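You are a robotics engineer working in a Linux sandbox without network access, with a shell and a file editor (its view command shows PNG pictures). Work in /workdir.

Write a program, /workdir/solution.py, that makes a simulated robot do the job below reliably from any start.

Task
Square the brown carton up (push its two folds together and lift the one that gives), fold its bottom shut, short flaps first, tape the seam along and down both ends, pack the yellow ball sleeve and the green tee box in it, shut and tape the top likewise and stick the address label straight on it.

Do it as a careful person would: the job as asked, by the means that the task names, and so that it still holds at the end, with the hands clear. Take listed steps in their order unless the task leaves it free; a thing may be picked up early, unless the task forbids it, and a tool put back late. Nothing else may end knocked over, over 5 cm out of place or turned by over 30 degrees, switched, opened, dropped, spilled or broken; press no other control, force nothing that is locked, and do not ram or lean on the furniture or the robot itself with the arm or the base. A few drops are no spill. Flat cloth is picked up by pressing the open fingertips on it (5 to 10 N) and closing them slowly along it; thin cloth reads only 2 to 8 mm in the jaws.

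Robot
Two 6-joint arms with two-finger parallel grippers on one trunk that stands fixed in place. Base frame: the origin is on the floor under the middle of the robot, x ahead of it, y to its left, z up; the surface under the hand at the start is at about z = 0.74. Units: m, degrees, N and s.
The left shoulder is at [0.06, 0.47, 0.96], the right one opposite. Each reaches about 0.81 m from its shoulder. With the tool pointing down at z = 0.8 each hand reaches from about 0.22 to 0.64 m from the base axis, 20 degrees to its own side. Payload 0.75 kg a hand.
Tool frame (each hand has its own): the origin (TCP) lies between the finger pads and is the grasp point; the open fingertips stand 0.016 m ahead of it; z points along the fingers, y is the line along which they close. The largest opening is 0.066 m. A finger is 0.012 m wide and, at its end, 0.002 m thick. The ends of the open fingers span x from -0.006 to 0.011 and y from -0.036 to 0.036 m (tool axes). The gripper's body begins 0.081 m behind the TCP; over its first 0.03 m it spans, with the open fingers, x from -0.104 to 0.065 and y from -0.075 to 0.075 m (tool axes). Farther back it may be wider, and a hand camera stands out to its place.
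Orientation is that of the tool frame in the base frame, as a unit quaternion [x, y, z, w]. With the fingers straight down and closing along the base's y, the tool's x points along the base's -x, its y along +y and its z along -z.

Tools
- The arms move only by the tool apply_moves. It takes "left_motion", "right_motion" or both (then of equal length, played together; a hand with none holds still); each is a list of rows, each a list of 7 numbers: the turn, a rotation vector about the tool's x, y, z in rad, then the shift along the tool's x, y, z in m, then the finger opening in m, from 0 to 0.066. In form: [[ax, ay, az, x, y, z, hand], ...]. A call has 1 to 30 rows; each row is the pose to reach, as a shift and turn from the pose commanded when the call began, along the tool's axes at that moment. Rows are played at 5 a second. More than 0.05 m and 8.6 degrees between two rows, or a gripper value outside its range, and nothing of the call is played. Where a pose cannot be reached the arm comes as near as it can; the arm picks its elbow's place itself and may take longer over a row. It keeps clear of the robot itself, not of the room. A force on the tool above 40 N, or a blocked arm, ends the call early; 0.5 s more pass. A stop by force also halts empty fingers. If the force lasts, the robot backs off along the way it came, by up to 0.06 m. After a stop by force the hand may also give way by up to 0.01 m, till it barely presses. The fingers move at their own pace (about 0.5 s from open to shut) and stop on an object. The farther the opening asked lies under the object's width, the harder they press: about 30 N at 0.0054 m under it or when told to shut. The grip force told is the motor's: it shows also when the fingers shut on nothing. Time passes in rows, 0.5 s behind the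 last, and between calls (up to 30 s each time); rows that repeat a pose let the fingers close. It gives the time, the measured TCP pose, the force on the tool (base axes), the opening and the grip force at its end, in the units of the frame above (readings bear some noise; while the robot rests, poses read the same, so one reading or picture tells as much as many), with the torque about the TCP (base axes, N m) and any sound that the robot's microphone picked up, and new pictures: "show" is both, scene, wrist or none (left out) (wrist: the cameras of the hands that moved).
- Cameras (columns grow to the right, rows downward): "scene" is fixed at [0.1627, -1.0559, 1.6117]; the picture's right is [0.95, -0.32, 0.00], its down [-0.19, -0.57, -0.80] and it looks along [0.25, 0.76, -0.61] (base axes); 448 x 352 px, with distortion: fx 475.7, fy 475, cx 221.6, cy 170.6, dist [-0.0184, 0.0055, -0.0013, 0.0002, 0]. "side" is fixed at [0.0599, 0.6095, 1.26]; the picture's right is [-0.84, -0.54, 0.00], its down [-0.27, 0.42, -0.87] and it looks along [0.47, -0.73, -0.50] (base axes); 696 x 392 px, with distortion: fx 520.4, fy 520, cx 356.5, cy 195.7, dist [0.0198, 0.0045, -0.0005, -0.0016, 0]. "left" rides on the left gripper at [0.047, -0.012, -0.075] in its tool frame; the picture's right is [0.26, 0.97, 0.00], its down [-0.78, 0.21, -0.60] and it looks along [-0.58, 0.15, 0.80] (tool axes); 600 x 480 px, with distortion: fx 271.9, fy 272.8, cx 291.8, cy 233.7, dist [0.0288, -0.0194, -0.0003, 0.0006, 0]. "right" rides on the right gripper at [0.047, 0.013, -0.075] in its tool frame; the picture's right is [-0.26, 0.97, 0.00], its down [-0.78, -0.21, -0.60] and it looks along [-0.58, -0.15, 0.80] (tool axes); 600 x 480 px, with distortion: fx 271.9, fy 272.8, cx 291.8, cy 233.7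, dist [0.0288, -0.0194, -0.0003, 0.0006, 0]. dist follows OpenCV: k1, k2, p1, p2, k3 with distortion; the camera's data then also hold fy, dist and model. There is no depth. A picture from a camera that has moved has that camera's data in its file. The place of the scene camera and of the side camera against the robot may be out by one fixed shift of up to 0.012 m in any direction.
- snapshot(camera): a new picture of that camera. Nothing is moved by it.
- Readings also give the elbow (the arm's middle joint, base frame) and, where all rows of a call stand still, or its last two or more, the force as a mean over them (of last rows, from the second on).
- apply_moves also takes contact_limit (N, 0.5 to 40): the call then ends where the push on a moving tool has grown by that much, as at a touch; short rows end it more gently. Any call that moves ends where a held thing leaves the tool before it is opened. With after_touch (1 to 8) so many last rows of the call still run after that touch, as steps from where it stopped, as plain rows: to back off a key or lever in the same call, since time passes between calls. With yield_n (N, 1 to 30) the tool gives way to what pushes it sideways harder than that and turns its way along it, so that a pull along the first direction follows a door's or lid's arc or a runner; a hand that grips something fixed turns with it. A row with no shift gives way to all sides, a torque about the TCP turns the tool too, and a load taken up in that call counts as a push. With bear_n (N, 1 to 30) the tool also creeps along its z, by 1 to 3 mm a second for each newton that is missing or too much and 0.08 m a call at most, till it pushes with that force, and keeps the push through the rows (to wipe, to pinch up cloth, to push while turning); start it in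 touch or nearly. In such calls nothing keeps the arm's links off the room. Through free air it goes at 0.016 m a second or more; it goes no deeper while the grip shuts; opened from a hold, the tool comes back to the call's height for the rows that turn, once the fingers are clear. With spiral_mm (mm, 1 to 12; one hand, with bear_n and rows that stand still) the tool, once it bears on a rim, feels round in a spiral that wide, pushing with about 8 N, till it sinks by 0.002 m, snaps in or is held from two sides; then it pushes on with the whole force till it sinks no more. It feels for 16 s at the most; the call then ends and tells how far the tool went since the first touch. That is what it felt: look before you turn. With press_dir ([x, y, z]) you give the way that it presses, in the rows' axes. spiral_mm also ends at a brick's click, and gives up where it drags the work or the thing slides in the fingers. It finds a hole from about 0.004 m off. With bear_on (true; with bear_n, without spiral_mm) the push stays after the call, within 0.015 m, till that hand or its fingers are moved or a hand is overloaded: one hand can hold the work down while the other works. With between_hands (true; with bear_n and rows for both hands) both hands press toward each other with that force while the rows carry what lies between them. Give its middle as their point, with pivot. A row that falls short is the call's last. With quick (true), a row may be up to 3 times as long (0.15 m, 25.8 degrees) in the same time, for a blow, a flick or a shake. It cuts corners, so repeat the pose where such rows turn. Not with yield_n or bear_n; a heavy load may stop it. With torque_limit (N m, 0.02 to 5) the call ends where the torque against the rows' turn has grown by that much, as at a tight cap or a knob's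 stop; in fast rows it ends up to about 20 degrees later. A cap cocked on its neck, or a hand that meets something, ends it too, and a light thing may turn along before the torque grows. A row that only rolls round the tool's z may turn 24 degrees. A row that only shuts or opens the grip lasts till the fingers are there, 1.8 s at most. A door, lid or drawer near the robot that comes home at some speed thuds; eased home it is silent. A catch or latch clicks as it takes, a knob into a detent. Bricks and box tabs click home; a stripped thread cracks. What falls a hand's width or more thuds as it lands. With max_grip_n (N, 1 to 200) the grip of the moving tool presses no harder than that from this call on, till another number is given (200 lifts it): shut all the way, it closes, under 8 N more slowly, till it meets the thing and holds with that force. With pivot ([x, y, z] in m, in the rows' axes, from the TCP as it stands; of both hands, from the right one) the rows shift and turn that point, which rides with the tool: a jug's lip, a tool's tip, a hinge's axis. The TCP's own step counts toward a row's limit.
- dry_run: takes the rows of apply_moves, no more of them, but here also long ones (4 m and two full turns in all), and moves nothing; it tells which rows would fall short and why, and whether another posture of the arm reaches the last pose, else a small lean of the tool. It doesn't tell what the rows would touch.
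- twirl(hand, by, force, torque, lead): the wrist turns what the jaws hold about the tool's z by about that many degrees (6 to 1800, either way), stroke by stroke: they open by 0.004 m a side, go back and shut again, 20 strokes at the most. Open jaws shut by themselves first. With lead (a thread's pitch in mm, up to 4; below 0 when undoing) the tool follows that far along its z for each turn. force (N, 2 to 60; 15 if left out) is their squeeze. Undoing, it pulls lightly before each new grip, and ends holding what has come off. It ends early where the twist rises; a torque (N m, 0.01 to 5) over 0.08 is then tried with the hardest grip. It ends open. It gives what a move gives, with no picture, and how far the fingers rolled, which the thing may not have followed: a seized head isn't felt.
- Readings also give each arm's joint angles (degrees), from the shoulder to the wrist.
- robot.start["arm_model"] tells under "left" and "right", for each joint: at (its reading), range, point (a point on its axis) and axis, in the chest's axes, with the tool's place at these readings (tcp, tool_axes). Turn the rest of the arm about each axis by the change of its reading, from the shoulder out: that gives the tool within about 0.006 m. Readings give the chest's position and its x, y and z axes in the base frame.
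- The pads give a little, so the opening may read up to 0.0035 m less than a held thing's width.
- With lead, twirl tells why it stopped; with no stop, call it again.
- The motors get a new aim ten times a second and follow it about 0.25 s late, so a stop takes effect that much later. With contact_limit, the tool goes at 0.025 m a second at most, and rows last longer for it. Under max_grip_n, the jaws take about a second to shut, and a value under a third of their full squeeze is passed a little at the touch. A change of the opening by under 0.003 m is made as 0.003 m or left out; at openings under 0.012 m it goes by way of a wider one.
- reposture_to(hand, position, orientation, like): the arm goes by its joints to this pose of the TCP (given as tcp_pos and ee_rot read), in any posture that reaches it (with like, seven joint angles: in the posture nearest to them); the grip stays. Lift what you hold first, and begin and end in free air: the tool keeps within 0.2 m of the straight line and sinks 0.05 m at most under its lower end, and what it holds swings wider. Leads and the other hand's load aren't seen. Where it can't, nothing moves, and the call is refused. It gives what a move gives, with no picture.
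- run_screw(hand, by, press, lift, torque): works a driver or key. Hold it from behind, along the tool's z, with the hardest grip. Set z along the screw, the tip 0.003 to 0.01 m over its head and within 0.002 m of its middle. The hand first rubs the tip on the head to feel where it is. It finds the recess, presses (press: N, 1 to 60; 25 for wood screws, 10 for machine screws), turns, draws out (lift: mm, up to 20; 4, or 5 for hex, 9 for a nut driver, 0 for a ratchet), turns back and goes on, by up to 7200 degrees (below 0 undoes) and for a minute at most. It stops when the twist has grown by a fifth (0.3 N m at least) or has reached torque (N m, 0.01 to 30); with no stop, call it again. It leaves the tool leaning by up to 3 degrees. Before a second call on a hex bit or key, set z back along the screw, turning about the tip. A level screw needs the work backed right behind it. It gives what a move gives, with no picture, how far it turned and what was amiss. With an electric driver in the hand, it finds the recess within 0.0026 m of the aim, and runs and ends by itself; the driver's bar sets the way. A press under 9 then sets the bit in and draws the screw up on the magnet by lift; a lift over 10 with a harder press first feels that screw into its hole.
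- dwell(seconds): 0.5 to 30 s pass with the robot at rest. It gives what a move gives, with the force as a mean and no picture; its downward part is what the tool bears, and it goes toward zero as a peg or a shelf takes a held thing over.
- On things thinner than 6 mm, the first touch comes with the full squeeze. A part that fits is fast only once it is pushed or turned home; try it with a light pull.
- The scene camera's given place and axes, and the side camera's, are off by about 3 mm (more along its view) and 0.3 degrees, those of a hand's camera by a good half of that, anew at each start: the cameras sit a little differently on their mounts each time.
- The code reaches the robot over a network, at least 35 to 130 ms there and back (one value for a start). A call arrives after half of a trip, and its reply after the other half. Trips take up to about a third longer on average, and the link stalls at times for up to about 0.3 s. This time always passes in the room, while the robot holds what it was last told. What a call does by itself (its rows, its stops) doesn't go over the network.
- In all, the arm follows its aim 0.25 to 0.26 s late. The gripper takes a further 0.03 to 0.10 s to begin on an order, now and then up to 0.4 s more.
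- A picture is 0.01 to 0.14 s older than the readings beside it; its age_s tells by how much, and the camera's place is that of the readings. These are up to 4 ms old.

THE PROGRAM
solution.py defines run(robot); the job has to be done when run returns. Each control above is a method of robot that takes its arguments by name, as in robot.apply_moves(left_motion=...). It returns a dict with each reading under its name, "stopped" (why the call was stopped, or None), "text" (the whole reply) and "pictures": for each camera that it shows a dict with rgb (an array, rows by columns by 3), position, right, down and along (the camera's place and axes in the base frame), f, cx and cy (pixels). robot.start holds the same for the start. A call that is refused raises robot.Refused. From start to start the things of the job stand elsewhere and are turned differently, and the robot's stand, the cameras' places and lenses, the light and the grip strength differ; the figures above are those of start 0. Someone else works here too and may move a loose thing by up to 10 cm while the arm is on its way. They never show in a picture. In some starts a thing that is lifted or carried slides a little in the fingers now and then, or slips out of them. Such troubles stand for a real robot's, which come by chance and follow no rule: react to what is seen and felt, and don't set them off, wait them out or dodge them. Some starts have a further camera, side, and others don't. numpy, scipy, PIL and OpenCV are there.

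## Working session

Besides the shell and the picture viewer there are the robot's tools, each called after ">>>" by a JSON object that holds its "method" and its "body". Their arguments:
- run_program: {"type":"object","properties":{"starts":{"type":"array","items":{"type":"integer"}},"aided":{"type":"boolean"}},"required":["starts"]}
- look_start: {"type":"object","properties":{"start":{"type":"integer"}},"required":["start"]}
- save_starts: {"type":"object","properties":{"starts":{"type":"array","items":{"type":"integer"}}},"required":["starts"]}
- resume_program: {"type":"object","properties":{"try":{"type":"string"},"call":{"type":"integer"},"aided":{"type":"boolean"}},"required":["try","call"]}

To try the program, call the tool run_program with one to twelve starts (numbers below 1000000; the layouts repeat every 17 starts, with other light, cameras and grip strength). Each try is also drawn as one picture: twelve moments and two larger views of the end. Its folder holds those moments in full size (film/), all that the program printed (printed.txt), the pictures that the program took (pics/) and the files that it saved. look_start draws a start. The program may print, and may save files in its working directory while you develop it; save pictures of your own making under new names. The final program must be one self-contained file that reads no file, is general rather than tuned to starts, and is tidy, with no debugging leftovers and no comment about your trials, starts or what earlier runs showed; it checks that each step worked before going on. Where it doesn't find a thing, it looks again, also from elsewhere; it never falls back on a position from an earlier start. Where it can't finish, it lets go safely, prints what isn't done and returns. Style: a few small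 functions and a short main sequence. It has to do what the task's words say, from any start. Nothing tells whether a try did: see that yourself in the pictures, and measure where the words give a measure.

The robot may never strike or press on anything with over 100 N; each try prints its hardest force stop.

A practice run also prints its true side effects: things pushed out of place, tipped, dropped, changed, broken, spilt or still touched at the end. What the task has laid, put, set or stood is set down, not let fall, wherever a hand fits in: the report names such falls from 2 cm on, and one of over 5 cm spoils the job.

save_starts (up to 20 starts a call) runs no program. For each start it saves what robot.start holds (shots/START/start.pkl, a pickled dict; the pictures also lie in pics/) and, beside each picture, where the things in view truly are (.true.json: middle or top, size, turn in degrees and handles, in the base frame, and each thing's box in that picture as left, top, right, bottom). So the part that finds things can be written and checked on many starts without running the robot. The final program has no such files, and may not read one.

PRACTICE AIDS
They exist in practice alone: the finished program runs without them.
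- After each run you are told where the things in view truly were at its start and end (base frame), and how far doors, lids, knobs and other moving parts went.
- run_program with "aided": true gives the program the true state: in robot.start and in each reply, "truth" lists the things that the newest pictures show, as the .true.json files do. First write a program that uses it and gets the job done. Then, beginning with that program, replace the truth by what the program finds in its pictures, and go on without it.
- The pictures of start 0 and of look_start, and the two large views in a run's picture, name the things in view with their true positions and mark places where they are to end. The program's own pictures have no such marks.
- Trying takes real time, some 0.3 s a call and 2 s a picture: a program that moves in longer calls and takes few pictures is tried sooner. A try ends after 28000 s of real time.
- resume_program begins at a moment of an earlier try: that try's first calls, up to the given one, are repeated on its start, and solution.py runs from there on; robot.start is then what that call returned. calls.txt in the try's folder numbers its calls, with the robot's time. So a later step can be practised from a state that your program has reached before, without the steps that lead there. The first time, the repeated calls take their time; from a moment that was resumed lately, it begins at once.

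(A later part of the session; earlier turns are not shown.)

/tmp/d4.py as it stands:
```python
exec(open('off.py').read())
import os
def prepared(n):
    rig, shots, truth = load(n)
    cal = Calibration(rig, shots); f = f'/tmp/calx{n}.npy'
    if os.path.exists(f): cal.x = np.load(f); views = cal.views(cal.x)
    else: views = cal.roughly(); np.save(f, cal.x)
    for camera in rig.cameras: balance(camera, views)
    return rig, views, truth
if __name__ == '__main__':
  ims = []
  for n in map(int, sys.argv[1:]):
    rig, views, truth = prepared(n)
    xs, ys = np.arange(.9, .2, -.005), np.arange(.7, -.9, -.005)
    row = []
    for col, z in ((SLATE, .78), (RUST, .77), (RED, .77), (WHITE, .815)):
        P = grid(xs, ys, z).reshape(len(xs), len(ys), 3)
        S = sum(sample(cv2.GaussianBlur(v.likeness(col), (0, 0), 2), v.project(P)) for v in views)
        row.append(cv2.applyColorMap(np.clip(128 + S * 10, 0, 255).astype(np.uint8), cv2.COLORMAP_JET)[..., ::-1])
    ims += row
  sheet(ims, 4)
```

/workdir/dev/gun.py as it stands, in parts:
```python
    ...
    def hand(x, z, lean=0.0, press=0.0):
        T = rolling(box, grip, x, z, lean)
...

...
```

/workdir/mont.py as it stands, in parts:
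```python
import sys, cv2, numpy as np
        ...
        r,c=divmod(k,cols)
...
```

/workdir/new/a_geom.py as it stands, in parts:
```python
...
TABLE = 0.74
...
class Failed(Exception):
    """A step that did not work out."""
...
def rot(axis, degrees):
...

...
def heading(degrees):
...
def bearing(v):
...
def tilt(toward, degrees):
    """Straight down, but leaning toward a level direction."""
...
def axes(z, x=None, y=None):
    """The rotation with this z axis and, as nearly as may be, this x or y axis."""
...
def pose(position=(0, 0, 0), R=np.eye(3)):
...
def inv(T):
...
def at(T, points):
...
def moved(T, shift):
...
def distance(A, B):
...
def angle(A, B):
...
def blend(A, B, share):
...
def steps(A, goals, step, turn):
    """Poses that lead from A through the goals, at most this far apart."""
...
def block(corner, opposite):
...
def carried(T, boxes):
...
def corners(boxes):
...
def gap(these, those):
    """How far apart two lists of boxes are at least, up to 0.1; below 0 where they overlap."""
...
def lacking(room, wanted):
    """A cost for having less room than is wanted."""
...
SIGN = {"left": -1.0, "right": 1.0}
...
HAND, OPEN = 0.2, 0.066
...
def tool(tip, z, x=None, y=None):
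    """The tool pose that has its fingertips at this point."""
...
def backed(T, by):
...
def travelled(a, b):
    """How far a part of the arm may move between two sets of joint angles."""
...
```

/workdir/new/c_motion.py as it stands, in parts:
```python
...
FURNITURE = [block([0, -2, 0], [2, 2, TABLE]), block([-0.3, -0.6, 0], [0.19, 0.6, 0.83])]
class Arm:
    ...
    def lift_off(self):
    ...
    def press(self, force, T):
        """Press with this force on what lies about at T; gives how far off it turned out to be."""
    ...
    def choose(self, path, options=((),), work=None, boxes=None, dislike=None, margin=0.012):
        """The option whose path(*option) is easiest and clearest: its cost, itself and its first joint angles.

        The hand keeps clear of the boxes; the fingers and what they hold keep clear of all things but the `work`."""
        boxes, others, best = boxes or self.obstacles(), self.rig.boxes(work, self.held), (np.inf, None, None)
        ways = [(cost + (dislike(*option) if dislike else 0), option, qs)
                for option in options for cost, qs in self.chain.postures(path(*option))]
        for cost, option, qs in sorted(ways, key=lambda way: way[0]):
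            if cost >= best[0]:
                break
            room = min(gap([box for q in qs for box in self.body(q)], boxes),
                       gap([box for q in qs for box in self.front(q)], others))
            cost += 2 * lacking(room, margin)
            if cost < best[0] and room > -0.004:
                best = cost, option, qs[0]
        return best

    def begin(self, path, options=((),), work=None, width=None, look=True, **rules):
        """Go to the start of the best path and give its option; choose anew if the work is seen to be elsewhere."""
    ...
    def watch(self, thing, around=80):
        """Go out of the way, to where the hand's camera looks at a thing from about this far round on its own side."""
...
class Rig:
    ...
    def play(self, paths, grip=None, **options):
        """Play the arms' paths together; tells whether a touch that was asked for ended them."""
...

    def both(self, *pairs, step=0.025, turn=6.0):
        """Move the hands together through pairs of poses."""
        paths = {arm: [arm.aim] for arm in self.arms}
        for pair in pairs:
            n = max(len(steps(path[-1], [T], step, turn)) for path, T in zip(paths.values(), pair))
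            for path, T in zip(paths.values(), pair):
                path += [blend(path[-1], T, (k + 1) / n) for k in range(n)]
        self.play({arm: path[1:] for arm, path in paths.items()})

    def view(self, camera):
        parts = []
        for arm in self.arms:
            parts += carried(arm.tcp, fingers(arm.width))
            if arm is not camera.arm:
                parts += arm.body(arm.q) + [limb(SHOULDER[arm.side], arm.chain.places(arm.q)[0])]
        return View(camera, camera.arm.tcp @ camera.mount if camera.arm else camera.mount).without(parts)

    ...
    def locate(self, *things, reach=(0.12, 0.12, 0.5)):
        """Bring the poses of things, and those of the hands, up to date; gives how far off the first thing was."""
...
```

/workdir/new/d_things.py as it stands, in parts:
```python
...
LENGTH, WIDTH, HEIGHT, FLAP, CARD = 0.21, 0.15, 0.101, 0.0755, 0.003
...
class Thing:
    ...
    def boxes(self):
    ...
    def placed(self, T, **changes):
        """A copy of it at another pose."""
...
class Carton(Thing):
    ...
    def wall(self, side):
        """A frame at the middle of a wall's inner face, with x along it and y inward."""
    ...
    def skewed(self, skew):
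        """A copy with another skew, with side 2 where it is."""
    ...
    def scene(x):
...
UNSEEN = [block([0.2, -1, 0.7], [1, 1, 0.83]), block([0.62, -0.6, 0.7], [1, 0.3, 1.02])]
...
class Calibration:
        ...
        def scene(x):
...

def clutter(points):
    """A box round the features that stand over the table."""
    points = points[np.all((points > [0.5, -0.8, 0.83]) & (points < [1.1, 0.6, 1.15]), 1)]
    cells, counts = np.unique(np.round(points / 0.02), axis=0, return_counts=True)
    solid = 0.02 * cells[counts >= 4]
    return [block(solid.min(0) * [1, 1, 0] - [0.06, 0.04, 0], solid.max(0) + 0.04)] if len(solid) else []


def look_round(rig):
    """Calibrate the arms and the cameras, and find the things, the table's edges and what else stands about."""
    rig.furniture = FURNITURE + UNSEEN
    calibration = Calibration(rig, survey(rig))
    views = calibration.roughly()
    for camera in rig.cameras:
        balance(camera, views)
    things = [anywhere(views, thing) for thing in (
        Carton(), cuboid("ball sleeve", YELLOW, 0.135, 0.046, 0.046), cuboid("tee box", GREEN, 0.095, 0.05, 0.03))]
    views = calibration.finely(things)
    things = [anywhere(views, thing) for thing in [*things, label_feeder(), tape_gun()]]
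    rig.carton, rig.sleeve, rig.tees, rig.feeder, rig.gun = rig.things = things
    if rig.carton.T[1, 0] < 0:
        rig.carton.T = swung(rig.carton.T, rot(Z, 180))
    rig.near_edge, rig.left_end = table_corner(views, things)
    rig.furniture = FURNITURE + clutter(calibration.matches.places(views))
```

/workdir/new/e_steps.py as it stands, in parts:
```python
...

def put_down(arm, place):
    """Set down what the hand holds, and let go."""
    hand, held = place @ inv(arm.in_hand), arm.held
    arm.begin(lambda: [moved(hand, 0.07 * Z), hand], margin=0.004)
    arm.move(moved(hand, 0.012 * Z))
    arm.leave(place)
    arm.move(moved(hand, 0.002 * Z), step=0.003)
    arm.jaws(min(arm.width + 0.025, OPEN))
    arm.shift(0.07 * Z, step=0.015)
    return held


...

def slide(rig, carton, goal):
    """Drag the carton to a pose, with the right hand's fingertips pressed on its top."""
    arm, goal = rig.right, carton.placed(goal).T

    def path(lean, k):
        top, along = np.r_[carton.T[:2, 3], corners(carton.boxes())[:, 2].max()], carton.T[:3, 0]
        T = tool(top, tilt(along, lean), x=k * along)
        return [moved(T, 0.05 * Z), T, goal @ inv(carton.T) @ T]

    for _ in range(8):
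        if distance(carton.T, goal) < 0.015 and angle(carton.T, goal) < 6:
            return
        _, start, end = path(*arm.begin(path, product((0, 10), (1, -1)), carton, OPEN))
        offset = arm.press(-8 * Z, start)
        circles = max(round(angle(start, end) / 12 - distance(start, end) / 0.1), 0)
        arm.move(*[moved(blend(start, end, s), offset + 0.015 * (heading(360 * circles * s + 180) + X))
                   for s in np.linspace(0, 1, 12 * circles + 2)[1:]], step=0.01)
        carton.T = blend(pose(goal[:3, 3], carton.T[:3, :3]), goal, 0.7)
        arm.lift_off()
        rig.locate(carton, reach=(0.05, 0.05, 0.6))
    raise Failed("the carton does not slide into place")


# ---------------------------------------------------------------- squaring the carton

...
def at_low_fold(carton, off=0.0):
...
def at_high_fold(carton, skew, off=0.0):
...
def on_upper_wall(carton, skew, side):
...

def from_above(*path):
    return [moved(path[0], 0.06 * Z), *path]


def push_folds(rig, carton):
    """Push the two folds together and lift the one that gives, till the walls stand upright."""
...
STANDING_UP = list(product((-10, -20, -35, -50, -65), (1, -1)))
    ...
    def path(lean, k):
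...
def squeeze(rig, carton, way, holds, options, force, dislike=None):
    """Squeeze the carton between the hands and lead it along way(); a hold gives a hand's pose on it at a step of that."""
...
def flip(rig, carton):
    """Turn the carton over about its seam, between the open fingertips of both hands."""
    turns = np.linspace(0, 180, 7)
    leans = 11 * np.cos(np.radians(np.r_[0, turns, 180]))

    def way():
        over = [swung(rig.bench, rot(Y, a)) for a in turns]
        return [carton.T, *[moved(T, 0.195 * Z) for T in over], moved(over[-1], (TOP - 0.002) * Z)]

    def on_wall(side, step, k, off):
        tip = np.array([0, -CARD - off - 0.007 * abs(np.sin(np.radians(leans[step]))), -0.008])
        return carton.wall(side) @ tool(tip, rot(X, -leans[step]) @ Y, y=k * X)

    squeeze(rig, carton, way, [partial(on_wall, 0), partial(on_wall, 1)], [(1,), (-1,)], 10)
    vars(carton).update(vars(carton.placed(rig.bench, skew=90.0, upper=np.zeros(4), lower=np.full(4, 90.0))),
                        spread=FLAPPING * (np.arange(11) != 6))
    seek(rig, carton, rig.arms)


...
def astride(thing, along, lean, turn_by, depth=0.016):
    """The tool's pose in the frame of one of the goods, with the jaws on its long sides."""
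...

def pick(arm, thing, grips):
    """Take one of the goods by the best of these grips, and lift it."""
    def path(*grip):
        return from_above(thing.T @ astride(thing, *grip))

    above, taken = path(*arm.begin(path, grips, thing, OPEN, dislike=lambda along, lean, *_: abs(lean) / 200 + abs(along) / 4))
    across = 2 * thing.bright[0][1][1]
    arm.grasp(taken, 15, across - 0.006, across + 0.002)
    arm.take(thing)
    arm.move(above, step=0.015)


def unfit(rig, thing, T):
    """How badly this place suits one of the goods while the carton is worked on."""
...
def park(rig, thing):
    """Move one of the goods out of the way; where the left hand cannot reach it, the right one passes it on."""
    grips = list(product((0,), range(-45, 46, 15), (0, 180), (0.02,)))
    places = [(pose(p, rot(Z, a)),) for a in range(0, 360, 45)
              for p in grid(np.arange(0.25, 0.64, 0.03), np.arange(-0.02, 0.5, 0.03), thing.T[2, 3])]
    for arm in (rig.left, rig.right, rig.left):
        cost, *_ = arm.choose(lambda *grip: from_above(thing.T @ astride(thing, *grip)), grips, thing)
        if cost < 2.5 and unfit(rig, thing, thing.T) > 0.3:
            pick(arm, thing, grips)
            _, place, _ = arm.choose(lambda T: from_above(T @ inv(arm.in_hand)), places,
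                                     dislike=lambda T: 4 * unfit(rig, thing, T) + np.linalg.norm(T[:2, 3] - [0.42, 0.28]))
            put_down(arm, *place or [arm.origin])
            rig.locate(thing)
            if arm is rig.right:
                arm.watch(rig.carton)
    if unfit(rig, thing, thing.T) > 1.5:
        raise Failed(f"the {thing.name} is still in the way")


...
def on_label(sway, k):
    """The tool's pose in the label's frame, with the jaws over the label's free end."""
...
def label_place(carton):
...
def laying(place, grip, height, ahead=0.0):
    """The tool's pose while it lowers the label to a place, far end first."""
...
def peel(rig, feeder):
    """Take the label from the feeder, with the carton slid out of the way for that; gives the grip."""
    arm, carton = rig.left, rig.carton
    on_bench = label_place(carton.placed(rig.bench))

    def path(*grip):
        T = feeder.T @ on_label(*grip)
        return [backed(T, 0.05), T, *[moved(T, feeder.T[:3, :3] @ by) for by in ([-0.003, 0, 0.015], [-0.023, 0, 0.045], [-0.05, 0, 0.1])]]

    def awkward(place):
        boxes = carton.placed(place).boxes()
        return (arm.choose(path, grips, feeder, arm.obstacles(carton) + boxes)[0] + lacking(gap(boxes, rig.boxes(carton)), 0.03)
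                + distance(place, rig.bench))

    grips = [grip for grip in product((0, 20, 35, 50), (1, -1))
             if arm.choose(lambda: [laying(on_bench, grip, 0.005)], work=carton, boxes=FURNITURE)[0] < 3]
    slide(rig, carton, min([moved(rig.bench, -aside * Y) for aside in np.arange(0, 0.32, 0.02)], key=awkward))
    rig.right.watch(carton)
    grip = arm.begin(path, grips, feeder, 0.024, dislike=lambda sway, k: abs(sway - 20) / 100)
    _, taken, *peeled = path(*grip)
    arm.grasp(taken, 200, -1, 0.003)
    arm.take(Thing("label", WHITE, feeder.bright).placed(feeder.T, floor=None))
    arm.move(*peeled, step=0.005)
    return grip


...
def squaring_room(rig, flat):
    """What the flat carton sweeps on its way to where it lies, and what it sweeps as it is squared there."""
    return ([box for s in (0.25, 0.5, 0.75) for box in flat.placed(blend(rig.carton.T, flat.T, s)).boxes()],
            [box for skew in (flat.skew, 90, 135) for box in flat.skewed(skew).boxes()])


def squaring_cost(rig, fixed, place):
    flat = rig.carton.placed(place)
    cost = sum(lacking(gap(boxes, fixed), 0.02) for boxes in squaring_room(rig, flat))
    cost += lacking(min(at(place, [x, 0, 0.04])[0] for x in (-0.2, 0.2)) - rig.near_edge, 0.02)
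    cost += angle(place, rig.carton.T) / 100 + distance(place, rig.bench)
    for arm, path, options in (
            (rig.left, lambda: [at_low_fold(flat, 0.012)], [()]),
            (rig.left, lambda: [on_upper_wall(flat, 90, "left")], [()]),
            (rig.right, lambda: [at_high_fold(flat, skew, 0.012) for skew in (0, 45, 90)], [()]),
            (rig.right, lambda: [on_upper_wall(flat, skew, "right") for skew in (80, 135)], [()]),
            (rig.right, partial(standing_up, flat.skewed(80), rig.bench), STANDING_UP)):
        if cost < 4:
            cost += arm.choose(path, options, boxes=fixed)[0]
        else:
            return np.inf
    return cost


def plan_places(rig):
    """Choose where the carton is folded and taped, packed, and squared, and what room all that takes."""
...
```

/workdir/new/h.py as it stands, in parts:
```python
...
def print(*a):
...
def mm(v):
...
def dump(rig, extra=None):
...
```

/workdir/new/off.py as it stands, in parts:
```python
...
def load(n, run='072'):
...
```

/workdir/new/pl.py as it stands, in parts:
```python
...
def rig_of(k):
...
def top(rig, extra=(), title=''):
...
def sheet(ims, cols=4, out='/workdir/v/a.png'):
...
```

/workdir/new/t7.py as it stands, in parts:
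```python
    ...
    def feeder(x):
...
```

```bash
cd /workdir/new && python3 - <<'EOF'
import re
s = open('d_things.py').read()
old = s[s.index('def clutter(points):'):s.index('def look_round(rig):')]
new = '''def clutter(points):
    """A box, turned and leaning as they do, round the features that stand over the table."""
    points = points[np.all((points > [0.5, -0.8, 0.83]) & (points < [1.1, 0.6, 1.15]), 1)]
    cells, counts = np.unique(np.round(points / 0.02), axis=0, return_counts=True)
    solid = 0.02 * cells[counts >= 4]
    if len(solid) < 10:
        return UNSEEN[1:]
    R = axes(np.linalg.svd(solid - solid.mean(0))[2][2], y=Z)
    local = np.vstack([solid, solid - (solid[:, 2:] - TABLE) * R[:, 1] / R[2, 1]]) @ R
    return carried(pose(R=R), [block(local.min(0) - [0.04, 0.03, 0.01], local.max(0) + [0.04, 0.04, 0.01])])


'''
open('d_things.py', 'w').write(s.replace(old, new))
EOF
ls /tmp/pts*; (for n in 0 1 3 6 7 8; do python3 /tmp/d6.py $n; done > /tmp/o1.txt 2>&1 & for n in 10 11 12 14 16; do python3 /tmp/d6.py $n; done > /tmp/o2.txt 2>&1; wait); cat /tmp/o1.txt /tmp/o2.txt | tail -12
python3 - <<'EOF'
import json
for t in json.load(open('/workdir/shots/5/pics/000_scene.true.json')) if False else []: pass
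import glob
f = glob.glob('/workdir/shots/5/**/*scene.true.json', recursive=True)[0]
j = json.load(open(f))
for t in (j if isinstance(j, list) else j.get('things', j)): print(str(t)[:200])
EOF
```

```text
/tmp/pts13.npy
/tmp/pts15.npy
/tmp/pts2.npy
/tmp/pts4.npy
/tmp/pts5.npy
/tmp/pts9.npy
0 6336
1 6126
3 9005
6 5149
7 4938
8 5066
10 7200
11 6170
12 5933
14 6911
16 4768
{'name': 'brown carton', 'centre': [0.482, -0.173, 0.742], 'size': [0.21, 0.101, 0.004], 'yaw': -90.0, 'tilt': 0, 'foot_top_z': [0.74, 0.743], 'box': [164, 162, 233, 192]}
{'name': 'yellow ball sleeve', 'centre': [0.285, 0.143, 0.763], 'size': [0.135, 0.046, 0.046], 'yaw': -111.0, 'tilt': 0, 'foot_top_z': [0.74, 0.786], 'box': [107, 254, 178, 302]}
{'name': 'brown carton inside', 'top': [0.437, -0.173, 0.818], 'size': [0.198, 0.138], 'yaw': -90.0}
{'name': 'green tee box', 'centre': [0.378, 0.068, 0.755], 'size': [0.095, 0.05, 0.03], 'yaw': 93.0, 'tilt': 0, 'foot_top_z': [0.74, 0.77], 'box': [126, 210, 174, 255]}
{'name': 'address label', 'centre': [0.489, 0.018, 0.815], 'size': [0.06, 0.095, 0.0], 'yaw': -87.0, 'tilt': 0, 'foot_top_z': [0.814, 0.816], 'box': [118, 163, 161, 194]}
{'name': 'label feeder', 'centre': [0.524, 0.019, 0.777], 'size': [0.12, 0.118, 0.075], 'yaw': -87.0, 'tilt': 0, 'foot_top_z': [0.74, 0.815], 'box': [98, 150, 166, 211]}
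{'name': 'brown carton left bottom flap', 'centre': [0.397, -0.143, 0.748], 'handles': [[0.367, -0.168, 0.749]], 'moves': 'turns', 'axis': [0.01, -1.0, 0.03], 'pivot': [0.435, -0.143, 0.748], 'now': 0
{'name': 'brown carton front bottom flap', 'centre': [0.393, -0.174, 0.742], 'handles': [[0.363, -0.14, 0.742]], 'moves': 'turns', 'axis': [-0.01, 1.0, 0.0], 'pivot': [0.431, -0.173, 0.742], 'now': 0.
{'name': 'brown carton back bottom flap', 'centre': [0.394, -0.324, 0.751], 'handles': [[0.365, -0.358, 0.751]], 'moves': 'turns', 'axis': [0.01, -1.0, 0.0], 'pivot': [0.433, -0.323, 0.751], 'now': 0.
{'name': 'brown carton right bottom flap', 'centre': [0.398, -0.354, 0.744], 'handles': [[0.369, -0.33, 0.744]], 'moves': 'turns', 'axis': [-0.01, 1.0, -0.03], 'pivot': [0.437, -0.353, 0.744], 'now': 
{'name': 'brown carton left wall', 'centre': [0.482, -0.143, 0.748], 'moves': 'turns', 'axis': [-1.0, -0.01, 0.0], 'pivot': [0.482, -0.218, 0.749], 'now': 2.0, 'shut_open': [90.0, 0.0], 'box': [164, 1
{'name': 'brown carton back wall', 'centre': [0.483, -0.323, 0.751], 'moves': 'turns', 'axis': [-1.0, -0.01, 0.0], 'pivot': [0.484, -0.428, 0.749], 'now': 178.0, 'shut_open': [90.0, 0.0], 'box': [206,
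{'name': 'brown carton right wall', 'centre': [0.483, -0.353, 0.744], 'moves': 'turns', 'axis': [-1.0, -0.01, 0.0], 'pivot': [0.483, -0.278, 0.743], 'now': 2.0, 'shut_open': [90.0, 0.0]}
{'name': 'brown carton left top flap', 'centre': [0.567, -0.142, 0.748], 'handles': [[0.596, -0.142, 0.748]], 'moves': 'turns', 'axis': [-0.01, 1.0, -0.03], 'pivot': [0.529, -0.142, 0.748], 'now': 0.0
{'name': 'brown carton front top flap', 'centre': [0.571, -0.172, 0.742], 'handles': [[0.601, -0.172, 0.742]], 'moves': 'turns', 'axis': [0.01, -1.0, 0.0], 'pivot': [0.533, -0.173, 0.742], 'now': 0.0,
{'name': 'brown carton back top flap', 'centre': [0.572, -0.322, 0.751], 'handles': [[0.602, -0.322, 0.751]], 'moves': 'turns', 'axis': [-0.01, 1.0, 0.0], 'pivot': [0.534, -0.322, 0.751], 'now': 0.0, 
```

```bash
cd /workdir/new && cat > /tmp/e1.py <<'EOF'
exec(open('/workdir/new/pl.py').read())
L = pickle.load(open('/workdir/new/layouts.pkl', 'rb'))
for k in range(17):
    b = clutter(np.load(f'/tmp/pts{k}.npy'))
    L[k] = (*L[k][:2], FURNITURE + b)
    c = L[k][0][0]
    print(k, 'half', mm(b[0][1]), 'lean %.0f' % np.degrees(np.arccos(b[0][0][2, 1])), 'carton', mm(c[:2, 3]), '%.0f' % bearing(c[:3, 0]), 'edge %.2f' % L[k][1][0])
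pickle.dump(L, open('/workdir/new/layouts.pkl', 'wb'))
sheet([top(rig_of(k), [], str(k)) for k in range(17)], 4)
EOF
python3 /tmp/e1.py
```

```text
0 half [220 193 27] lean 30 carton [480 -232] 103 edge 0.30
1 half [193 193 30] lean 30 carton [439 -280] 122 edge 0.25
2 half [227 193 25] lean 31 carton [436 -173] 75 edge 0.29
3 half [223 192 28] lean 31 carton [539 -275] 109 edge 0.30
4 half [211 193 26] lean 30 carton [426 -219] 57 edge 0.26
5 half [208 192 25] lean 30 carton [479 -250] 90 edge 0.20
6 half [230 190 24] lean 30 carton [447 -285] 68 edge 0.25
7 half [190 193 26] lean 30 carton [424 -176] 66 edge 0.25
8 half [230 193 28] lean 30 carton [427 -245] 109 edge 0.25
9 half [221 234 134] lean 35 carton [489 -215] 137 edge 0.25
10 half [211 194 26] lean 31 carton [455 -223] 100 edge 0.30
11 half [221 193 24] lean 30 carton [425 -158] 73 edge 0.24
12 half [220 188 24] lean 30 carton [480 -253] 90 edge 0.30
13 half [200 191 29] lean 30 carton [484 -302] 90 edge 0.31
14 half [230 189 25] lean 30 carton [479 -207] 70 edge 0.30
15 half [230 193 27] lean 30 carton [558 -305] 113 edge 0.36
16 half [231 192 27] lean 31 carton [423 -401] 119 edge 0.25
```

View /workdir/v/a.png

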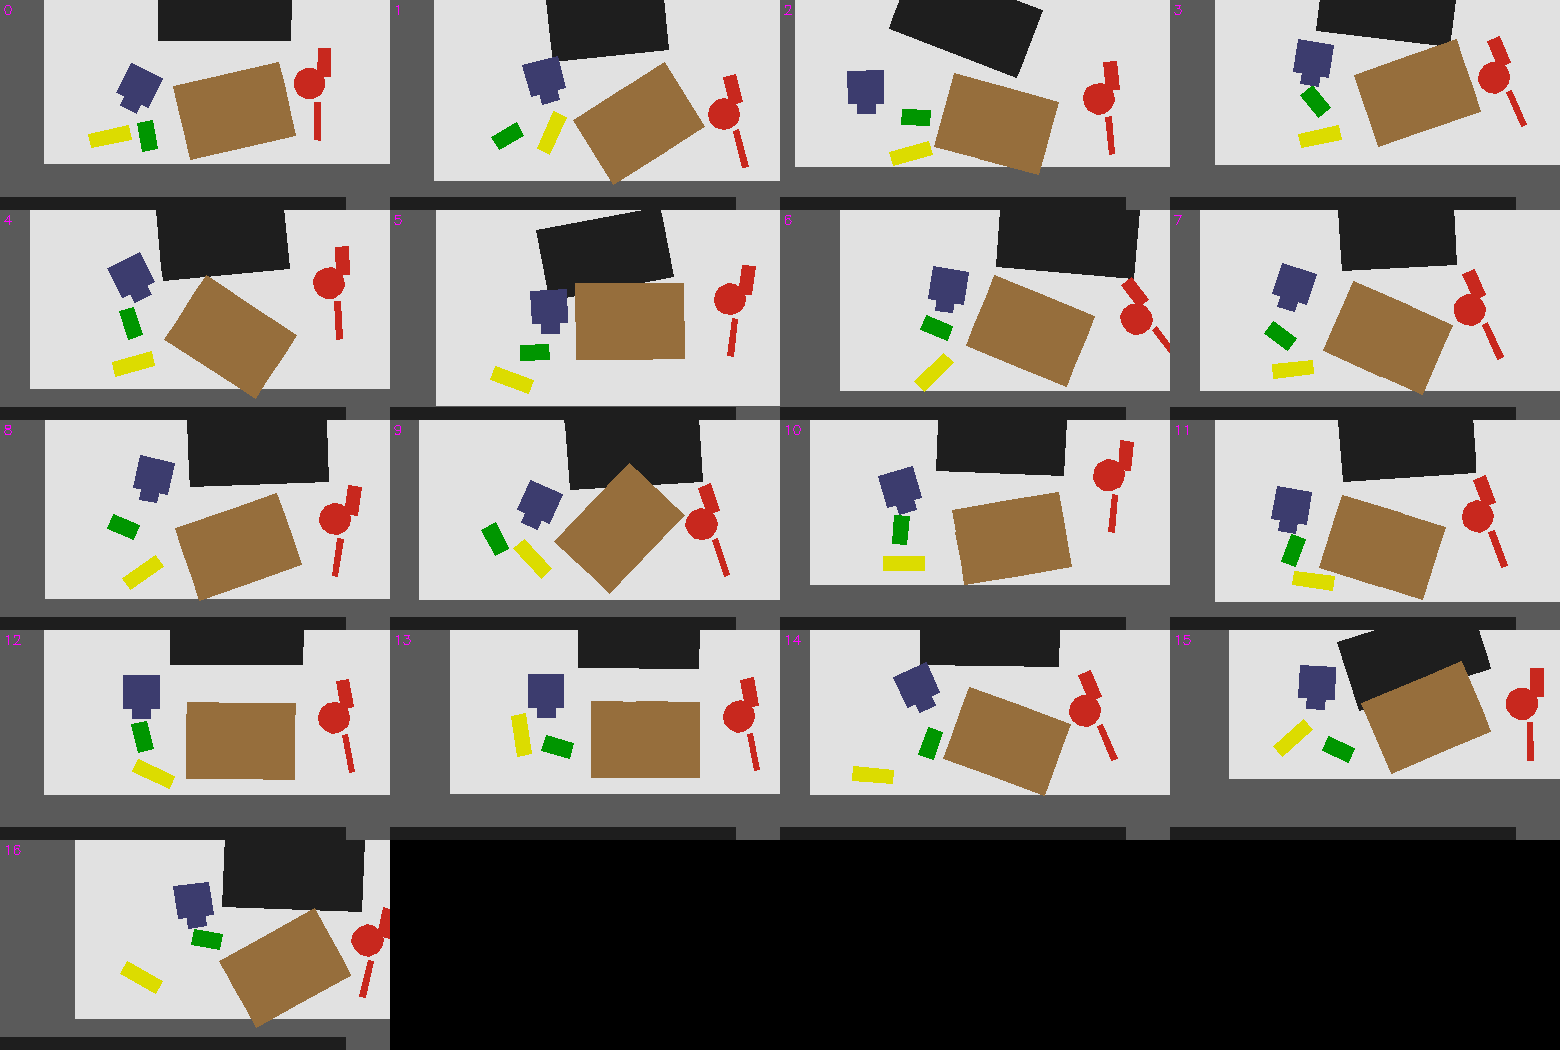

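```bash
cd /workdir && ls shots/5/pics shots/15/pics; python3 mont.py v/a.png 3 1.1 shots/5/pics/000_scene.png shots/15/pics/000_scene.png shots/9/pics/000_scene.png; python3 - <<'EOF'
import numpy as np, json
for n in (5, 15, 9, 4, 13):
    P = np.load(f'/tmp/pts{n}.npy'); P = P[np.all((P > [0.5, -0.8, 0.76]) & (P < [1.1, 0.6, 1.15]), 1)]
    cells, counts = np.unique(np.round(P / 0.02), axis=0, return_counts=True); s = 0.02 * cells[counts >= 4]
    print(n, len(s), s.min(0), s.max(0), np.histogram(s[:, 2], np.arange(0.75, 1.1, 0.02))[0])
for t in json.load(open('/workdir/shots/5/pics/000_scene.true.json')):
    if 'carton' not in t['name']: print(str(t)[:200])
EOF
```

```text
shots/15/pics:
000_left.json
000_left.png
000_left.true.json
000_right.json
000_right.png
000_right.true.json
000_scene.json
000_scene.png
000_scene.true.json
000_side.json
000_side.png
000_side.true.json

shots/5/pics:
000_left.json
000_left.png
000_left.true.json
000_right.json
000_right.png
000_right.true.json
000_scene.json
000_scene.png
000_scene.true.json
000_side.json
000_side.png
000_side.true.json
5 214 [ 0.5  -0.66  0.76] [0.8  0.04 1.  ] [ 8 15 20 27 21 16 18 26 11  7 16 19 10  0  0  0  0]
15 223 [ 0.5  -0.44  0.76] [0.86 0.16 1.  ] [12 22 18 30 17 19 18 18 18  8  9 16 18  0  0  0  0]
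9 221 [ 0.5  -0.5   0.76] [1.08 0.12 1.  ] [14 13 20 42 19 15 17 20 13  7 13 16 12  0  0  0  0]
4 241 [ 0.5  -0.62  0.76] [0.84 0.14 1.  ] [15 18 24 38 19 17 20 23 12  9 11 17 18  0  0  0  0]
13 222 [ 0.5  -0.66  0.76] [0.92 0.12 1.  ] [13 23 19 43 21 12 16 22 13  5  9 17  9  0  0  0  0]Traceback (most recent call last):
  File "<stdin>", line 7, in <module>
TypeError: string indices must be integers, not 'str'
```

View /workdir/v/a.png

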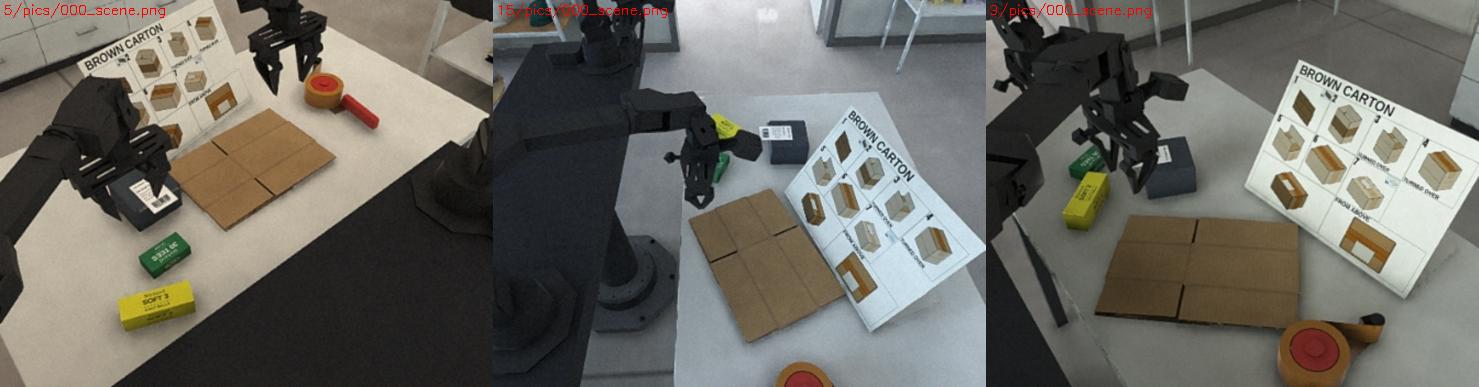

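```bash
cd /workdir/new && python3 - <<'EOF'
s = open('d_things.py').read()
old = s[s.index('def clutter(points):'):s.index('def look_round(rig):')]
new = '''def clutter(points):
    """A box, turned and leaning as they do, round the features that stand over the table."""
    points = points[np.all((points > [0.5, -0.8, 0.83]) & (points < [1.1, 0.6, 1.15]), 1)]
    _, cell, counts = np.unique(np.round(points / 0.02), axis=0, return_inverse=True, return_counts=True)
    solid = points[counts[cell.ravel()] >= 4]
    if len(solid) < 100:
        return UNSEEN[1:]
    R = axes(np.linalg.eigh(np.cov(solid.T))[1][:, 0], y=Z)
    feet = solid - (solid[:, 2:] - TABLE) * R[:, 1] / R[2, 1]
    low, high = np.percentile(np.vstack([solid, feet]) @ R, [0.5, 99.5], axis=0)
    return carried(pose(R=R), [block(low - [0.04, 0, 0.005], high + [0.04, 0.04, 0.005])])


'''
open('d_things.py', 'w').write(s.replace(old, new))

s = open('e_steps.py').read()
old = s[s.index('def slide(rig, carton, goal):'):s.index('# ---------------------------------------------------------------- squaring the carton')]
new = '''def dragging(carton, goal, x, z, lean, toward):
    """The path of a hand whose fingertips press on the carton's top, over the spot x, z, and draw it to a pose."""
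    T = tool(np.r_[at(carton.T, [x, 0, z])[:2], corners(carton.boxes())[:, 2].max()], tilt(heading(toward), lean), x=-heading(toward))
    return from_above(T, goal @ inv(carton.T) @ T)


def drag(rig, carton, goal, spots):
    """Draw the carton toward a pose, with each of the hands on the best of its spots."""
    paths = {}
    for arm, options in spots.items():
        paths[arm] = dragging(carton, goal, *arm.begin(partial(dragging, carton, goal), options, carton, OPEN))[1:]
    for arm, (start, end) in paths.items():
        paths[arm] = moved(end, arm.press(-7 * Z, start))
    rig.together(paths, step=0.01)
    carton.T = goal
    for arm in spots:
        arm.lift_off()
    rig.locate(carton, reach=(0.05, 0.05, 0.4))


def slide(rig, carton, goal):
    """Bring the carton to a pose. One hand only draws it along; it takes both to turn it, as it lies flat."""
    goal = carton.placed(goal).T
    ends = {arm: list(product([-0.14 * SIGN[arm.side]], (-0.03, 0.03, 0.08), (0, 12), range(-90, 91, 45))) for arm in rig.arms}
    for _ in range(8):
        far, turn_by = distance(carton.T, goal), angle(carton.T, goal) * (carton.skew < 10)
        if far < 0.015 and turn_by < 6:
            return
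        nearer = blend(carton.T, goal, min(0.1 / far, 1))
        if turn_by >= 6 and all(arm.choose(partial(dragging, carton, nearer), ends[arm], carton)[0] < 2 for arm in ends):
            drag(rig, carton, nearer, ends)
        else:
            drag(rig, carton, pose(nearer[:3, 3], carton.T[:3, :3]), {rig.right: list(product([0], [0], (0, 12), range(-90, 181, 45)))})
    raise Failed("the carton does not slide into place")


'''
s = s.replace(old, new)
s = s.replace('''def from_above(*path):
    return [moved(path[0], 0.06 * Z), *path]


''', '')
s = s.replace('''def put_down(arm, place):''', '''def from_above(*path):
    return [moved(path[0], 0.06 * Z), *path]


def put_down(arm, place):''')
open('e_steps.py', 'w').write(s)
EOF
grep -n "rig.both" e_steps.py; python3 /tmp/e1.py | cut -c1-40 | head -17 | paste - - 
```

```text
129:            rig.both(*[(low, moved(at_high_fold(carton, skew), offset))] * 2, step=0.005 if skew < 40 else 0.01)
132:    rig.both(*[(left.aim, right.aim)] * 3)
432:    rig.both(*[[hand(0, off) for hand in hands] for off in (0.05, 0.004)], step=0.01)
437:        rig.both(pair, step=0.012, turn=4)
439:    rig.both([hand(-1, 0.006) for hand in hands], step=0.003)
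440:    rig.both([hand(-1, 0.05) for hand in hands], step=0.01)
0 half [216 174 16] lean 30 carton [480 	1 half [188 171 16] lean 30 carton [439 
2 half [222 172 15] lean 30 carton [436 	3 half [209 171 14] lean 30 carton [539 
4 half [181 173 14] lean 30 carton [426 	5 half [194 169 14] lean 31 carton [479 
6 half [225 174 15] lean 30 carton [447 	7 half [178 175 15] lean 30 carton [424 
8 half [222 170 14] lean 30 carton [427 	9 half [188 174 16] lean 31 carton [489 
10 half [199 173 15] lean 30 carton [455	11 half [214 171 15] lean 30 carton [425
12 half [209 169 15] lean 31 carton [480	13 half [198 175 18] lean 30 carton [484
14 half [201 173 15] lean 30 carton [479	15 half [206 174 15] lean 30 carton [558
16 half [224 168 15] lean 30 carton [423	
```

```bash
cd /workdir/new && cat > /tmp/sub.py <<'EOF'
"""sub(file, old, new) for quick edits."""
def sub(f, old, new):
    s = open(f).read()
    assert s.count(old) == 1, (s.count(old), old)
    open(f, 'w').write(s.replace(old, new))
def cut(f, start, end, new):
    s = open(f).read()
    assert s.count(start) == 1, (s.count(start), start)
    a = s.index(start); b = s.index(end, a)
    open(f, 'w').write(s[:a] + new + s[b:])
EOF
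cp /tmp/sub.py sub.py; python3 - <<'EOF'
from sub import *
cut('c_motion.py', '    def both(self', '    def view(self', '''    def together(self, *stages, arms=None, step=0.025, turn=6.0):
        """Move the hands together through stages, each with a pose for either hand."""
        paths = {arm: [arm.aim] for arm in arms or self.arms}
        for stage in stages:
            n = max(len(steps(path[-1], [T], step, turn)) for path, T in zip(paths.values(), stage))
            for path, T in zip(paths.values(), stage):
                path += [blend(path[-1], T, (k + 1) / n) for k in range(n)]
        self.play({arm: path[1:] for arm, path in paths.items()})

''')
sub('c_motion.py', '''        ways = [(cost + (dislike(*option) if dislike else 0), option, qs)''', '''        ways = [(cost + 0.05 * travelled(self.goal, qs[0]) + (dislike(*option) if dislike else 0), option, qs)''')
s = open('e_steps.py').read().replace('rig.both(', 'rig.together('); open('e_steps.py', 'w').write(s)
cut('e_steps.py', '''    paths = {}
    for arm, options in spots''', '    carton.T = goal', '''    paths = [dragging(carton, goal, *arm.begin(partial(dragging, carton, goal), spots[arm], carton, OPEN)) for arm in spots]
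    rig.together([moved(end, arm.press(-7 * Z, start)) for arm, (_, start, end) in zip(spots, paths)], arms=spots, step=0.01)
''')
cut('e_steps.py', '''    for _ in range(8):
        far, turn_by''', '    raise Failed("the carton does not slide', '''    middle = {rig.right: list(product([0], [0], (0, 12), range(-90, 181, 45)))}
    for _ in range(8):
        nearer = blend(carton.T, goal, 0.1 / max(distance(carton.T, goal), 0.1))
        if carton.skew < 10 and angle(carton.T, goal) > 6 and all(
                arm.choose(partial(dragging, carton, nearer), ends[arm], carton)[0] < 2 for arm in ends):
            drag(rig, carton, nearer, ends)
        elif distance(carton.T, goal) > 0.015:
            drag(rig, carton, pose(nearer[:3, 3], carton.T[:3, :3]), middle)
        else:
            return
''')
cut('e_steps.py', '''    for arm in (rig.left, rig.right, rig.left):
        cost, *_''', '            pick(arm, thing, grips)', '''    too_far = rig.left.choose(lambda *grip: from_above(thing.T @ astride(thing, *grip)), grips, thing)[0] > 2.5
    for arm in rig.arms[::-1] if too_far else [rig.left]:
        if unfit(rig, thing, thing.T) > 0.3:
''')
cut('e_steps.py', '''    def on_wall(side, step, k, off):''', '    vars(carton).update(vars(carton.placed(rig.bench, skew=90.0', '''    def on_wall(side, step, roll, k, off):
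        tip = np.array([0, -CARD - off - 0.007 * abs(np.sin(np.radians(leans[step]))), 0])
        return carton.wall(side) @ pose(-0.008 * Z, rot(Y, roll)) @ tool(tip, rot(X, -leans[step]) @ Y, y=k * X)

    squeeze(rig, carton, way, [partial(on_wall, 0), partial(on_wall, 1)], list(product(range(-30, 31, 10), (1, -1))), 10,
            lambda roll, k: abs(roll) / 60)
''')
cut('e_steps.py', '''    on_bench = label_place(carton.placed(rig.bench))''', '''    rig.right.watch(carton)
    grip = arm.begin(path, grips, feeder''', '''    here, on_bench = carton.T, carton.placed(rig.bench)

    def path(*grip):
        T = feeder.T @ on_label(*grip)
        return [backed(T, 0.05), T, *[moved(T, feeder.T[:3, :3] @ by) for by in ([-0.003, 0, 0.015], [-0.023, 0, 0.045], [-0.05, 0, 0.1])]]

    def awkward(place):
        carton.T = place
        cost = arm.choose(path, grips, feeder)[0] + lacking(gap(carton.boxes(), rig.boxes(carton)), 0.03)
        carton.T = here
        return cost + distance(place, on_bench.T)

    grips = [grip for grip in product((0, 20, 35, 50), (1, -1))
             if arm.choose(lambda: [laying(label_place(on_bench), grip, 0.005)], work=carton, boxes=FURNITURE)[0] < 3]
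    slide(rig, carton, min([moved(on_bench.T, -aside * Y) for aside in np.arange(0, 0.32, 0.02)], key=awkward))
''')
cut('e_steps.py', '''    return ([box for s in (0.25, 0.5, 0.75)''', '''def squaring_cost''', '''    way = [pose(blend(rig.carton.T, flat.T, drawn)[:3, 3], blend(rig.carton.T, flat.T, swung_by)[:3, :3])
           for drawn, swung_by in ((0.3, 0), (0.6, 0.3), (1, 0.5))]
    return ([box for T in way for box in flat.placed(T).boxes()],
            [box for skew in (flat.skew, 90, 135) for box in flat.skewed(skew).boxes()])


''')
cut('e_steps.py', '''    for arm, path, options in (
            (rig.left, lambda: [at_low_fold''', '''    return cost


def plan_places''', '''    for arm, skew, path, options in (
            (rig.left, 45, lambda: [at_low_fold(flat, 0.012)], [()]),
            (rig.left, 90, lambda: [on_upper_wall(flat, 90, "left")], [()]),
            (rig.right, 90, lambda: [at_high_fold(flat, skew, 0.012) for skew in (0, 45, 90)], [()]),
            (rig.right, 135, lambda: [on_upper_wall(flat, skew, "right") for skew in (80, 135)], [()]),
            (rig.right, 80, partial(standing_up, flat.skewed(80), rig.bench), STANDING_UP)):
        if cost > 4:
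            return np.inf
        cost += arm.choose(path, options, boxes=fixed + flat.skewed(skew).boxes())[0]
''')
EOF
time python3 mock.py 13 5 16 9 4 15 2>&1 | cut -c1-200
```

```text
--- layout 13
   why: 4 of 14 options have postures
   why: 0.91 [0.0, -45.0, 0.0, 0.02] body label feeder -0 body furniture0 4 front tee box 8 front furniture0 3
   why: 0.92 [0.0, 45.0, 180.0, 0.02] body label feeder -0 front tee box 8 front furniture0 3
   why: 0.93 [0.0, 30.0, 180.0, 0.02] body label feeder 8 front tee box 8 front furniture0 5
  l park/pick cost 1.31 [0.0, 30.0, 180.0, 0.02] [ 41  56  50  30  64 -76]
places [410 -40] [410 30] [420 -95] 90 [580 250] 0 [550 190] 180
   why: 14 of 14 options have postures
   why: 0.00 [0, 0, 0, 45] body other -11 front carton 0 front furniture0 11
   why: 0.00 [0, 0, 12, 45] body other -15 front carton -2 front furniture0 9
   why: 0.02 [0, 0, 0, 90] body other -22 front carton 0 front furniture0 11
  r slide/drag cost inf None False
Beginning a step anew, as the right hand has no room for its work.
   why: 1 of 2 options have postures
   why: 0.06 [-50] body carton 2 front carton 1
  l fill/pack cost 1.55 [-50] [52 30 62 -1 56  2]
   why: 14 of 14 options have postures
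   why: 0.00 [0, 0, 0, 45] body other -15 front carton 0 front other -2
   why: 0.00 [0, 0, 12, 45] body other -11 front carton -2
   why: 0.02 [0, 0, 0, 90] body other -29 front carton -0
  r slide/drag cost 3.05 [0, 0, 12, 135] [ 40  31  72  12  78 -98]
DONE #608 t=1031 cpu=37
--- layout 5
places [340 -130] [330 30] [320 -295] 90 [430 280] -45 [550 310] -45
  r stand_up cost 1.02 [-10, 1] [120  10 152 -67  82  76]
  r tape_strip/take_gun cost 1.03 [] [ -22   15  129 -108   -9   97]
  r tape_strip/take_gun cost 1.08 [] [ -22   15  129 -108   -9   97]
   why: 2 of 2 options have postures
   why: 0.07 [-50] body carton 2 front carton 1
   why: 0.12 [50] body carton 2 front carton 1
  l fill/pack cost 1.57 [-50] [60 20 78 -7 51 12]
  r tape_strip/take_gun cost 1.05 [] [ -22   15  129 -108   -9   97]
   why: 4 of 56 options have postures
   why: 0.08 [-30, 72, -1] body furniture1 11 front carton -20 front label feeder -15 front furniture1 -16
   why: 0.27 [-45, 50, -1] body label feeder -13 body furniture1 -41 front carton -13 front label feeder -14 front furniture1 -53
   why: 0.77 [-30, 62, -1] body furniture1 2 front carton -20 front label feeder -18 front furniture1 -22
  l turn/squeeze cost inf None False
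Beginning a step anew, as the left hand has no room for its work.
   why: 4 of 56 options have postures
   why: 0.08 [-30, 72, -1] body furniture1 11 front carton -20 front label feeder -15 front furniture1 -16
   why: 0.27 [-45, 50, -1] body label feeder -13 body furniture1 -41 front carton -13 front label feeder -14 front furniture1 -53
   why: 0.77 [-30, 62, -1] body furniture1 2 front carton -20 front label feeder -18 front furniture1 -22
  l turn/squeeze cost inf None False
Beginning a step anew, as the left hand has no room for its work.
   why: 4 of 56 options have postures
   why: 0.08 [-30, 72, -1] body furniture1 11 front carton -20 front label feeder -15 front furniture1 -16
   why: 0.27 [-45, 50, -1] body label feeder -13 body furniture1 -41 front carton -13 front label feeder -14 front furniture1 -53
   why: 0.77 [-30, 62, -1] body furniture1 2 front carton -20 front label feeder -18 front furniture1 -22
  l turn/squeeze cost inf None False
Beginning a step anew, as the left hand has no room for its work.
   why: 4 of 56 options have postures
   why: 0.08 [-30, 72, -1] body furniture1 11 front carton -20 front label feeder -15 front furniture1 -16
   why: 0.27 [-45, 50, -1] body label feeder -13 body furniture1 -41 front carton -13 front label feeder -14 front furniture1 -53
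   why: 0.77 [-30, 62, -1] body furniture1 2 front carton -20 front label feeder -18 front furniture1 -22
  l turn/squeeze cost inf None False
FAILED #511     option = arm.begin(path, options, carton, OPEN, boxes=arm.obstacles(carton), dislike=dislike)
  File "/workdir/new/h.py", line 135, in _b
    try: return _begin(arm, *a, **k)
                ~~~~~~^^^^^^^^^^^^^^
  File "/workdir/new/c_motion.py", line 196, in begin
    raise Failed(f"the {self.side} hand has no room for its work")
Failed: the left hand has no room for its work

--- layout 16
places [400 -40] [400 30] [420 -120] 100 [550 250] 0 [550 160] 180
  r slide/drag cost 1.04 [0, 0, 0, 45] [37 29 94  0 57 -8]
   why: 1 of 2 options have postures
   why: 0.06 [-50] body carton 2 front carton 1
  l fill/pack cost 1.55 [-50] [53 28 65 -2 55  3]
   why: 1 of 2 options have postures
   why: 0.10 [1, 20, 180] body carton 3 front tee box 8 front furniture0 11
   why: 1.00 [1, 20, 180] body carton 3 front tee box 8 front furniture0 11
  l pack/pick cost 1.68 [1, 20, 180] [ 35  48  62 -14  54  41]
   why: 0 of 6 options have postures
  l stick_label/peel cost inf None False
Beginning a step anew, as the left hand has no room for its work.
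   why: 0 of 6 options have postures
  l stick_label/peel cost inf None False
Beginning a step anew, as the left hand has no room for its work.
   why: 0 of 6 options have postures
  l stick_label/peel cost inf None False
Beginning a step anew, as the left hand has no room for its work.
   why: 0 of 6 options have postures
  l stick_label/peel cost inf None False
FAILED #614     grip = arm.begin(path, grips, feeder, 0.024, dislike=lambda sway, k: abs(sway - 20) / 100)
  File "/workdir/new/h.py", line 135, in _b
    try: return _begin(arm, *a, **k)
                ~~~~~~^^^^^^^^^^^^^^
  File "/workdir/new/c_motion.py", line 196, in begin
    raise Failed(f"the {self.side} hand has no room for its work")
Failed: the left hand has no room for its work

--- layout 9
places [360 -40] [360 30] [400 -120] 100 [520 190] 180 [460 310] -45
   why: 2 of 2 options have postures
   why: 0.06 [-50] body carton 2 front carton 1
   why: 0.24 [50] body carton 2 front carton 1
  l fill/pack cost 1.55 [-50] [56 23 73 -4 52  8]
   why: 1 of 1 options have postures
   why: 0.07 [] body carton 1 front carton -6
   why: 0.22 [] body carton 1 front carton -6
  l label_carton/stick_label cost 1.68 [] [ 40  30  95 -98 -63 -21]
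DONE #613 t=1041 cpu=25
--- layout 4
places [410 -40] [410 30] [400 -95] 90 [550 280] 90 [430 340] 180
   why: 1 of 2 options have postures
   why: 0.06 [-50] body carton 2 front carton 1
  l fill/pack cost 1.56 [-50] [52 30 62 -1 56  2]
  r slide/drag cost 1.03 [0, 0, 12, 135] [ 42  34  68  12  80 -96]
   why: 1 of 1 options have postures
   why: 0.40 [] body carton -7 front carton -8
  l label_carton/stick_label cost inf None False
Beginning a step anew, as the left hand has no room for its work.
   why: 1 of 1 options have postures
   why: 0.09 [] body carton -26 front carton 4 front label feeder -4
   why: 0.15 [] body carton -26 front carton 4 front label feeder -4
  l withdraw/put_down cost inf None False
  r slide/drag cost 1.03 [0, 0, 12, 135] [ 42  34  68  12  80 -96]
   why: 1 of 1 options have postures
   why: 0.40 [] body carton -7 front carton -8
  l label_carton/stick_label cost inf None False
Beginning a step anew, as the left hand has no room for its work.
   why: 1 of 1 options have postures
   why: 0.09 [] body carton -26 front carton 4 front label feeder -4
   why: 0.15 [] body carton -26 front carton 4 front label feeder -4
  l withdraw/put_down cost inf None False
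  r slide/drag cost 1.03 [0, 0, 12, 135] [ 42  34  68  12  80 -96]
   why: 1 of 1 options have postures
   why: 0.40 [] body carton -7 front carton -8
  l label_carton/stick_label cost inf None False
Beginning a step anew, as the left hand has no room for its work.
   why: 1 of 1 options have postures
   why: 0.09 [] body carton -26 front carton 4 front label feeder -4
   why: 0.15 [] body carton -26 front carton 4 front label feeder -4
  l withdraw/put_down cost inf None False
  r slide/drag cost 1.03 [0, 0, 12, 135] [ 42  34  68  12  80 -96]
   why: 1 of 1 options have postures
   why: 0.40 [] body carton -7 front carton -8
  l label_carton/stick_label cost inf None False
FAILED #655     ~~~~~~~~~~^^^^^^^^^^^^^^^^^^^^^^^^^^^^^^^^^^^^^^^^^^^^^^^^^^^^^^^^^^^^^^^^^^^^^^^^^^^^^^^^^^^^^^^^^^^^^^
  File "/workdir/new/h.py", line 135, in _b
    try: return _begin(arm, *a, **k)
                ~~~~~~^^^^^^^^^^^^^^
  File "/workdir/new/c_motion.py", line 196, in begin
    raise Failed(f"the {self.side} hand has no room for its work")
Failed: the left hand has no room for its work

--- layout 15
places [460 -50] [460 30] [420 -145] 90 [580 250] -90 [430 310] 180
   why: 4 of 10 options have postures
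   why: 0.37 [-65, 1] body carton -17 front carton -10
   why: 0.47 [-35, 1] body carton 4 front carton -9
   why: 0.50 [-65, -1] body carton -15 front carton -10
  r stand_up cost 1.52 [-35, 1] [  79   15  149 -133   66   86]
   why: 1 of 2 options have postures
   why: 0.07 [-50] body carton 2 front carton 1
  l fill/pack cost 1.56 [-50] [47 38 47  2 63 -3]
   why: 4 of 56 options have postures
   why: 0.94 [-30, 72, -1] front carton -20 front label feeder 10
   why: 1.49 [-45, 62, -1] front carton -16 front label feeder 9
   why: 1.94 [-45, 72, -1] body carton 8 front carton -20 front label feeder 11
  l turn/squeeze cost 1.47 [-30, 72, -1] [  31   62   40   30   57 -120]
DONE #621 t=1050 cpu=31
real	1m41.691s
user	3m17.479s
sys	0m0.260s
```

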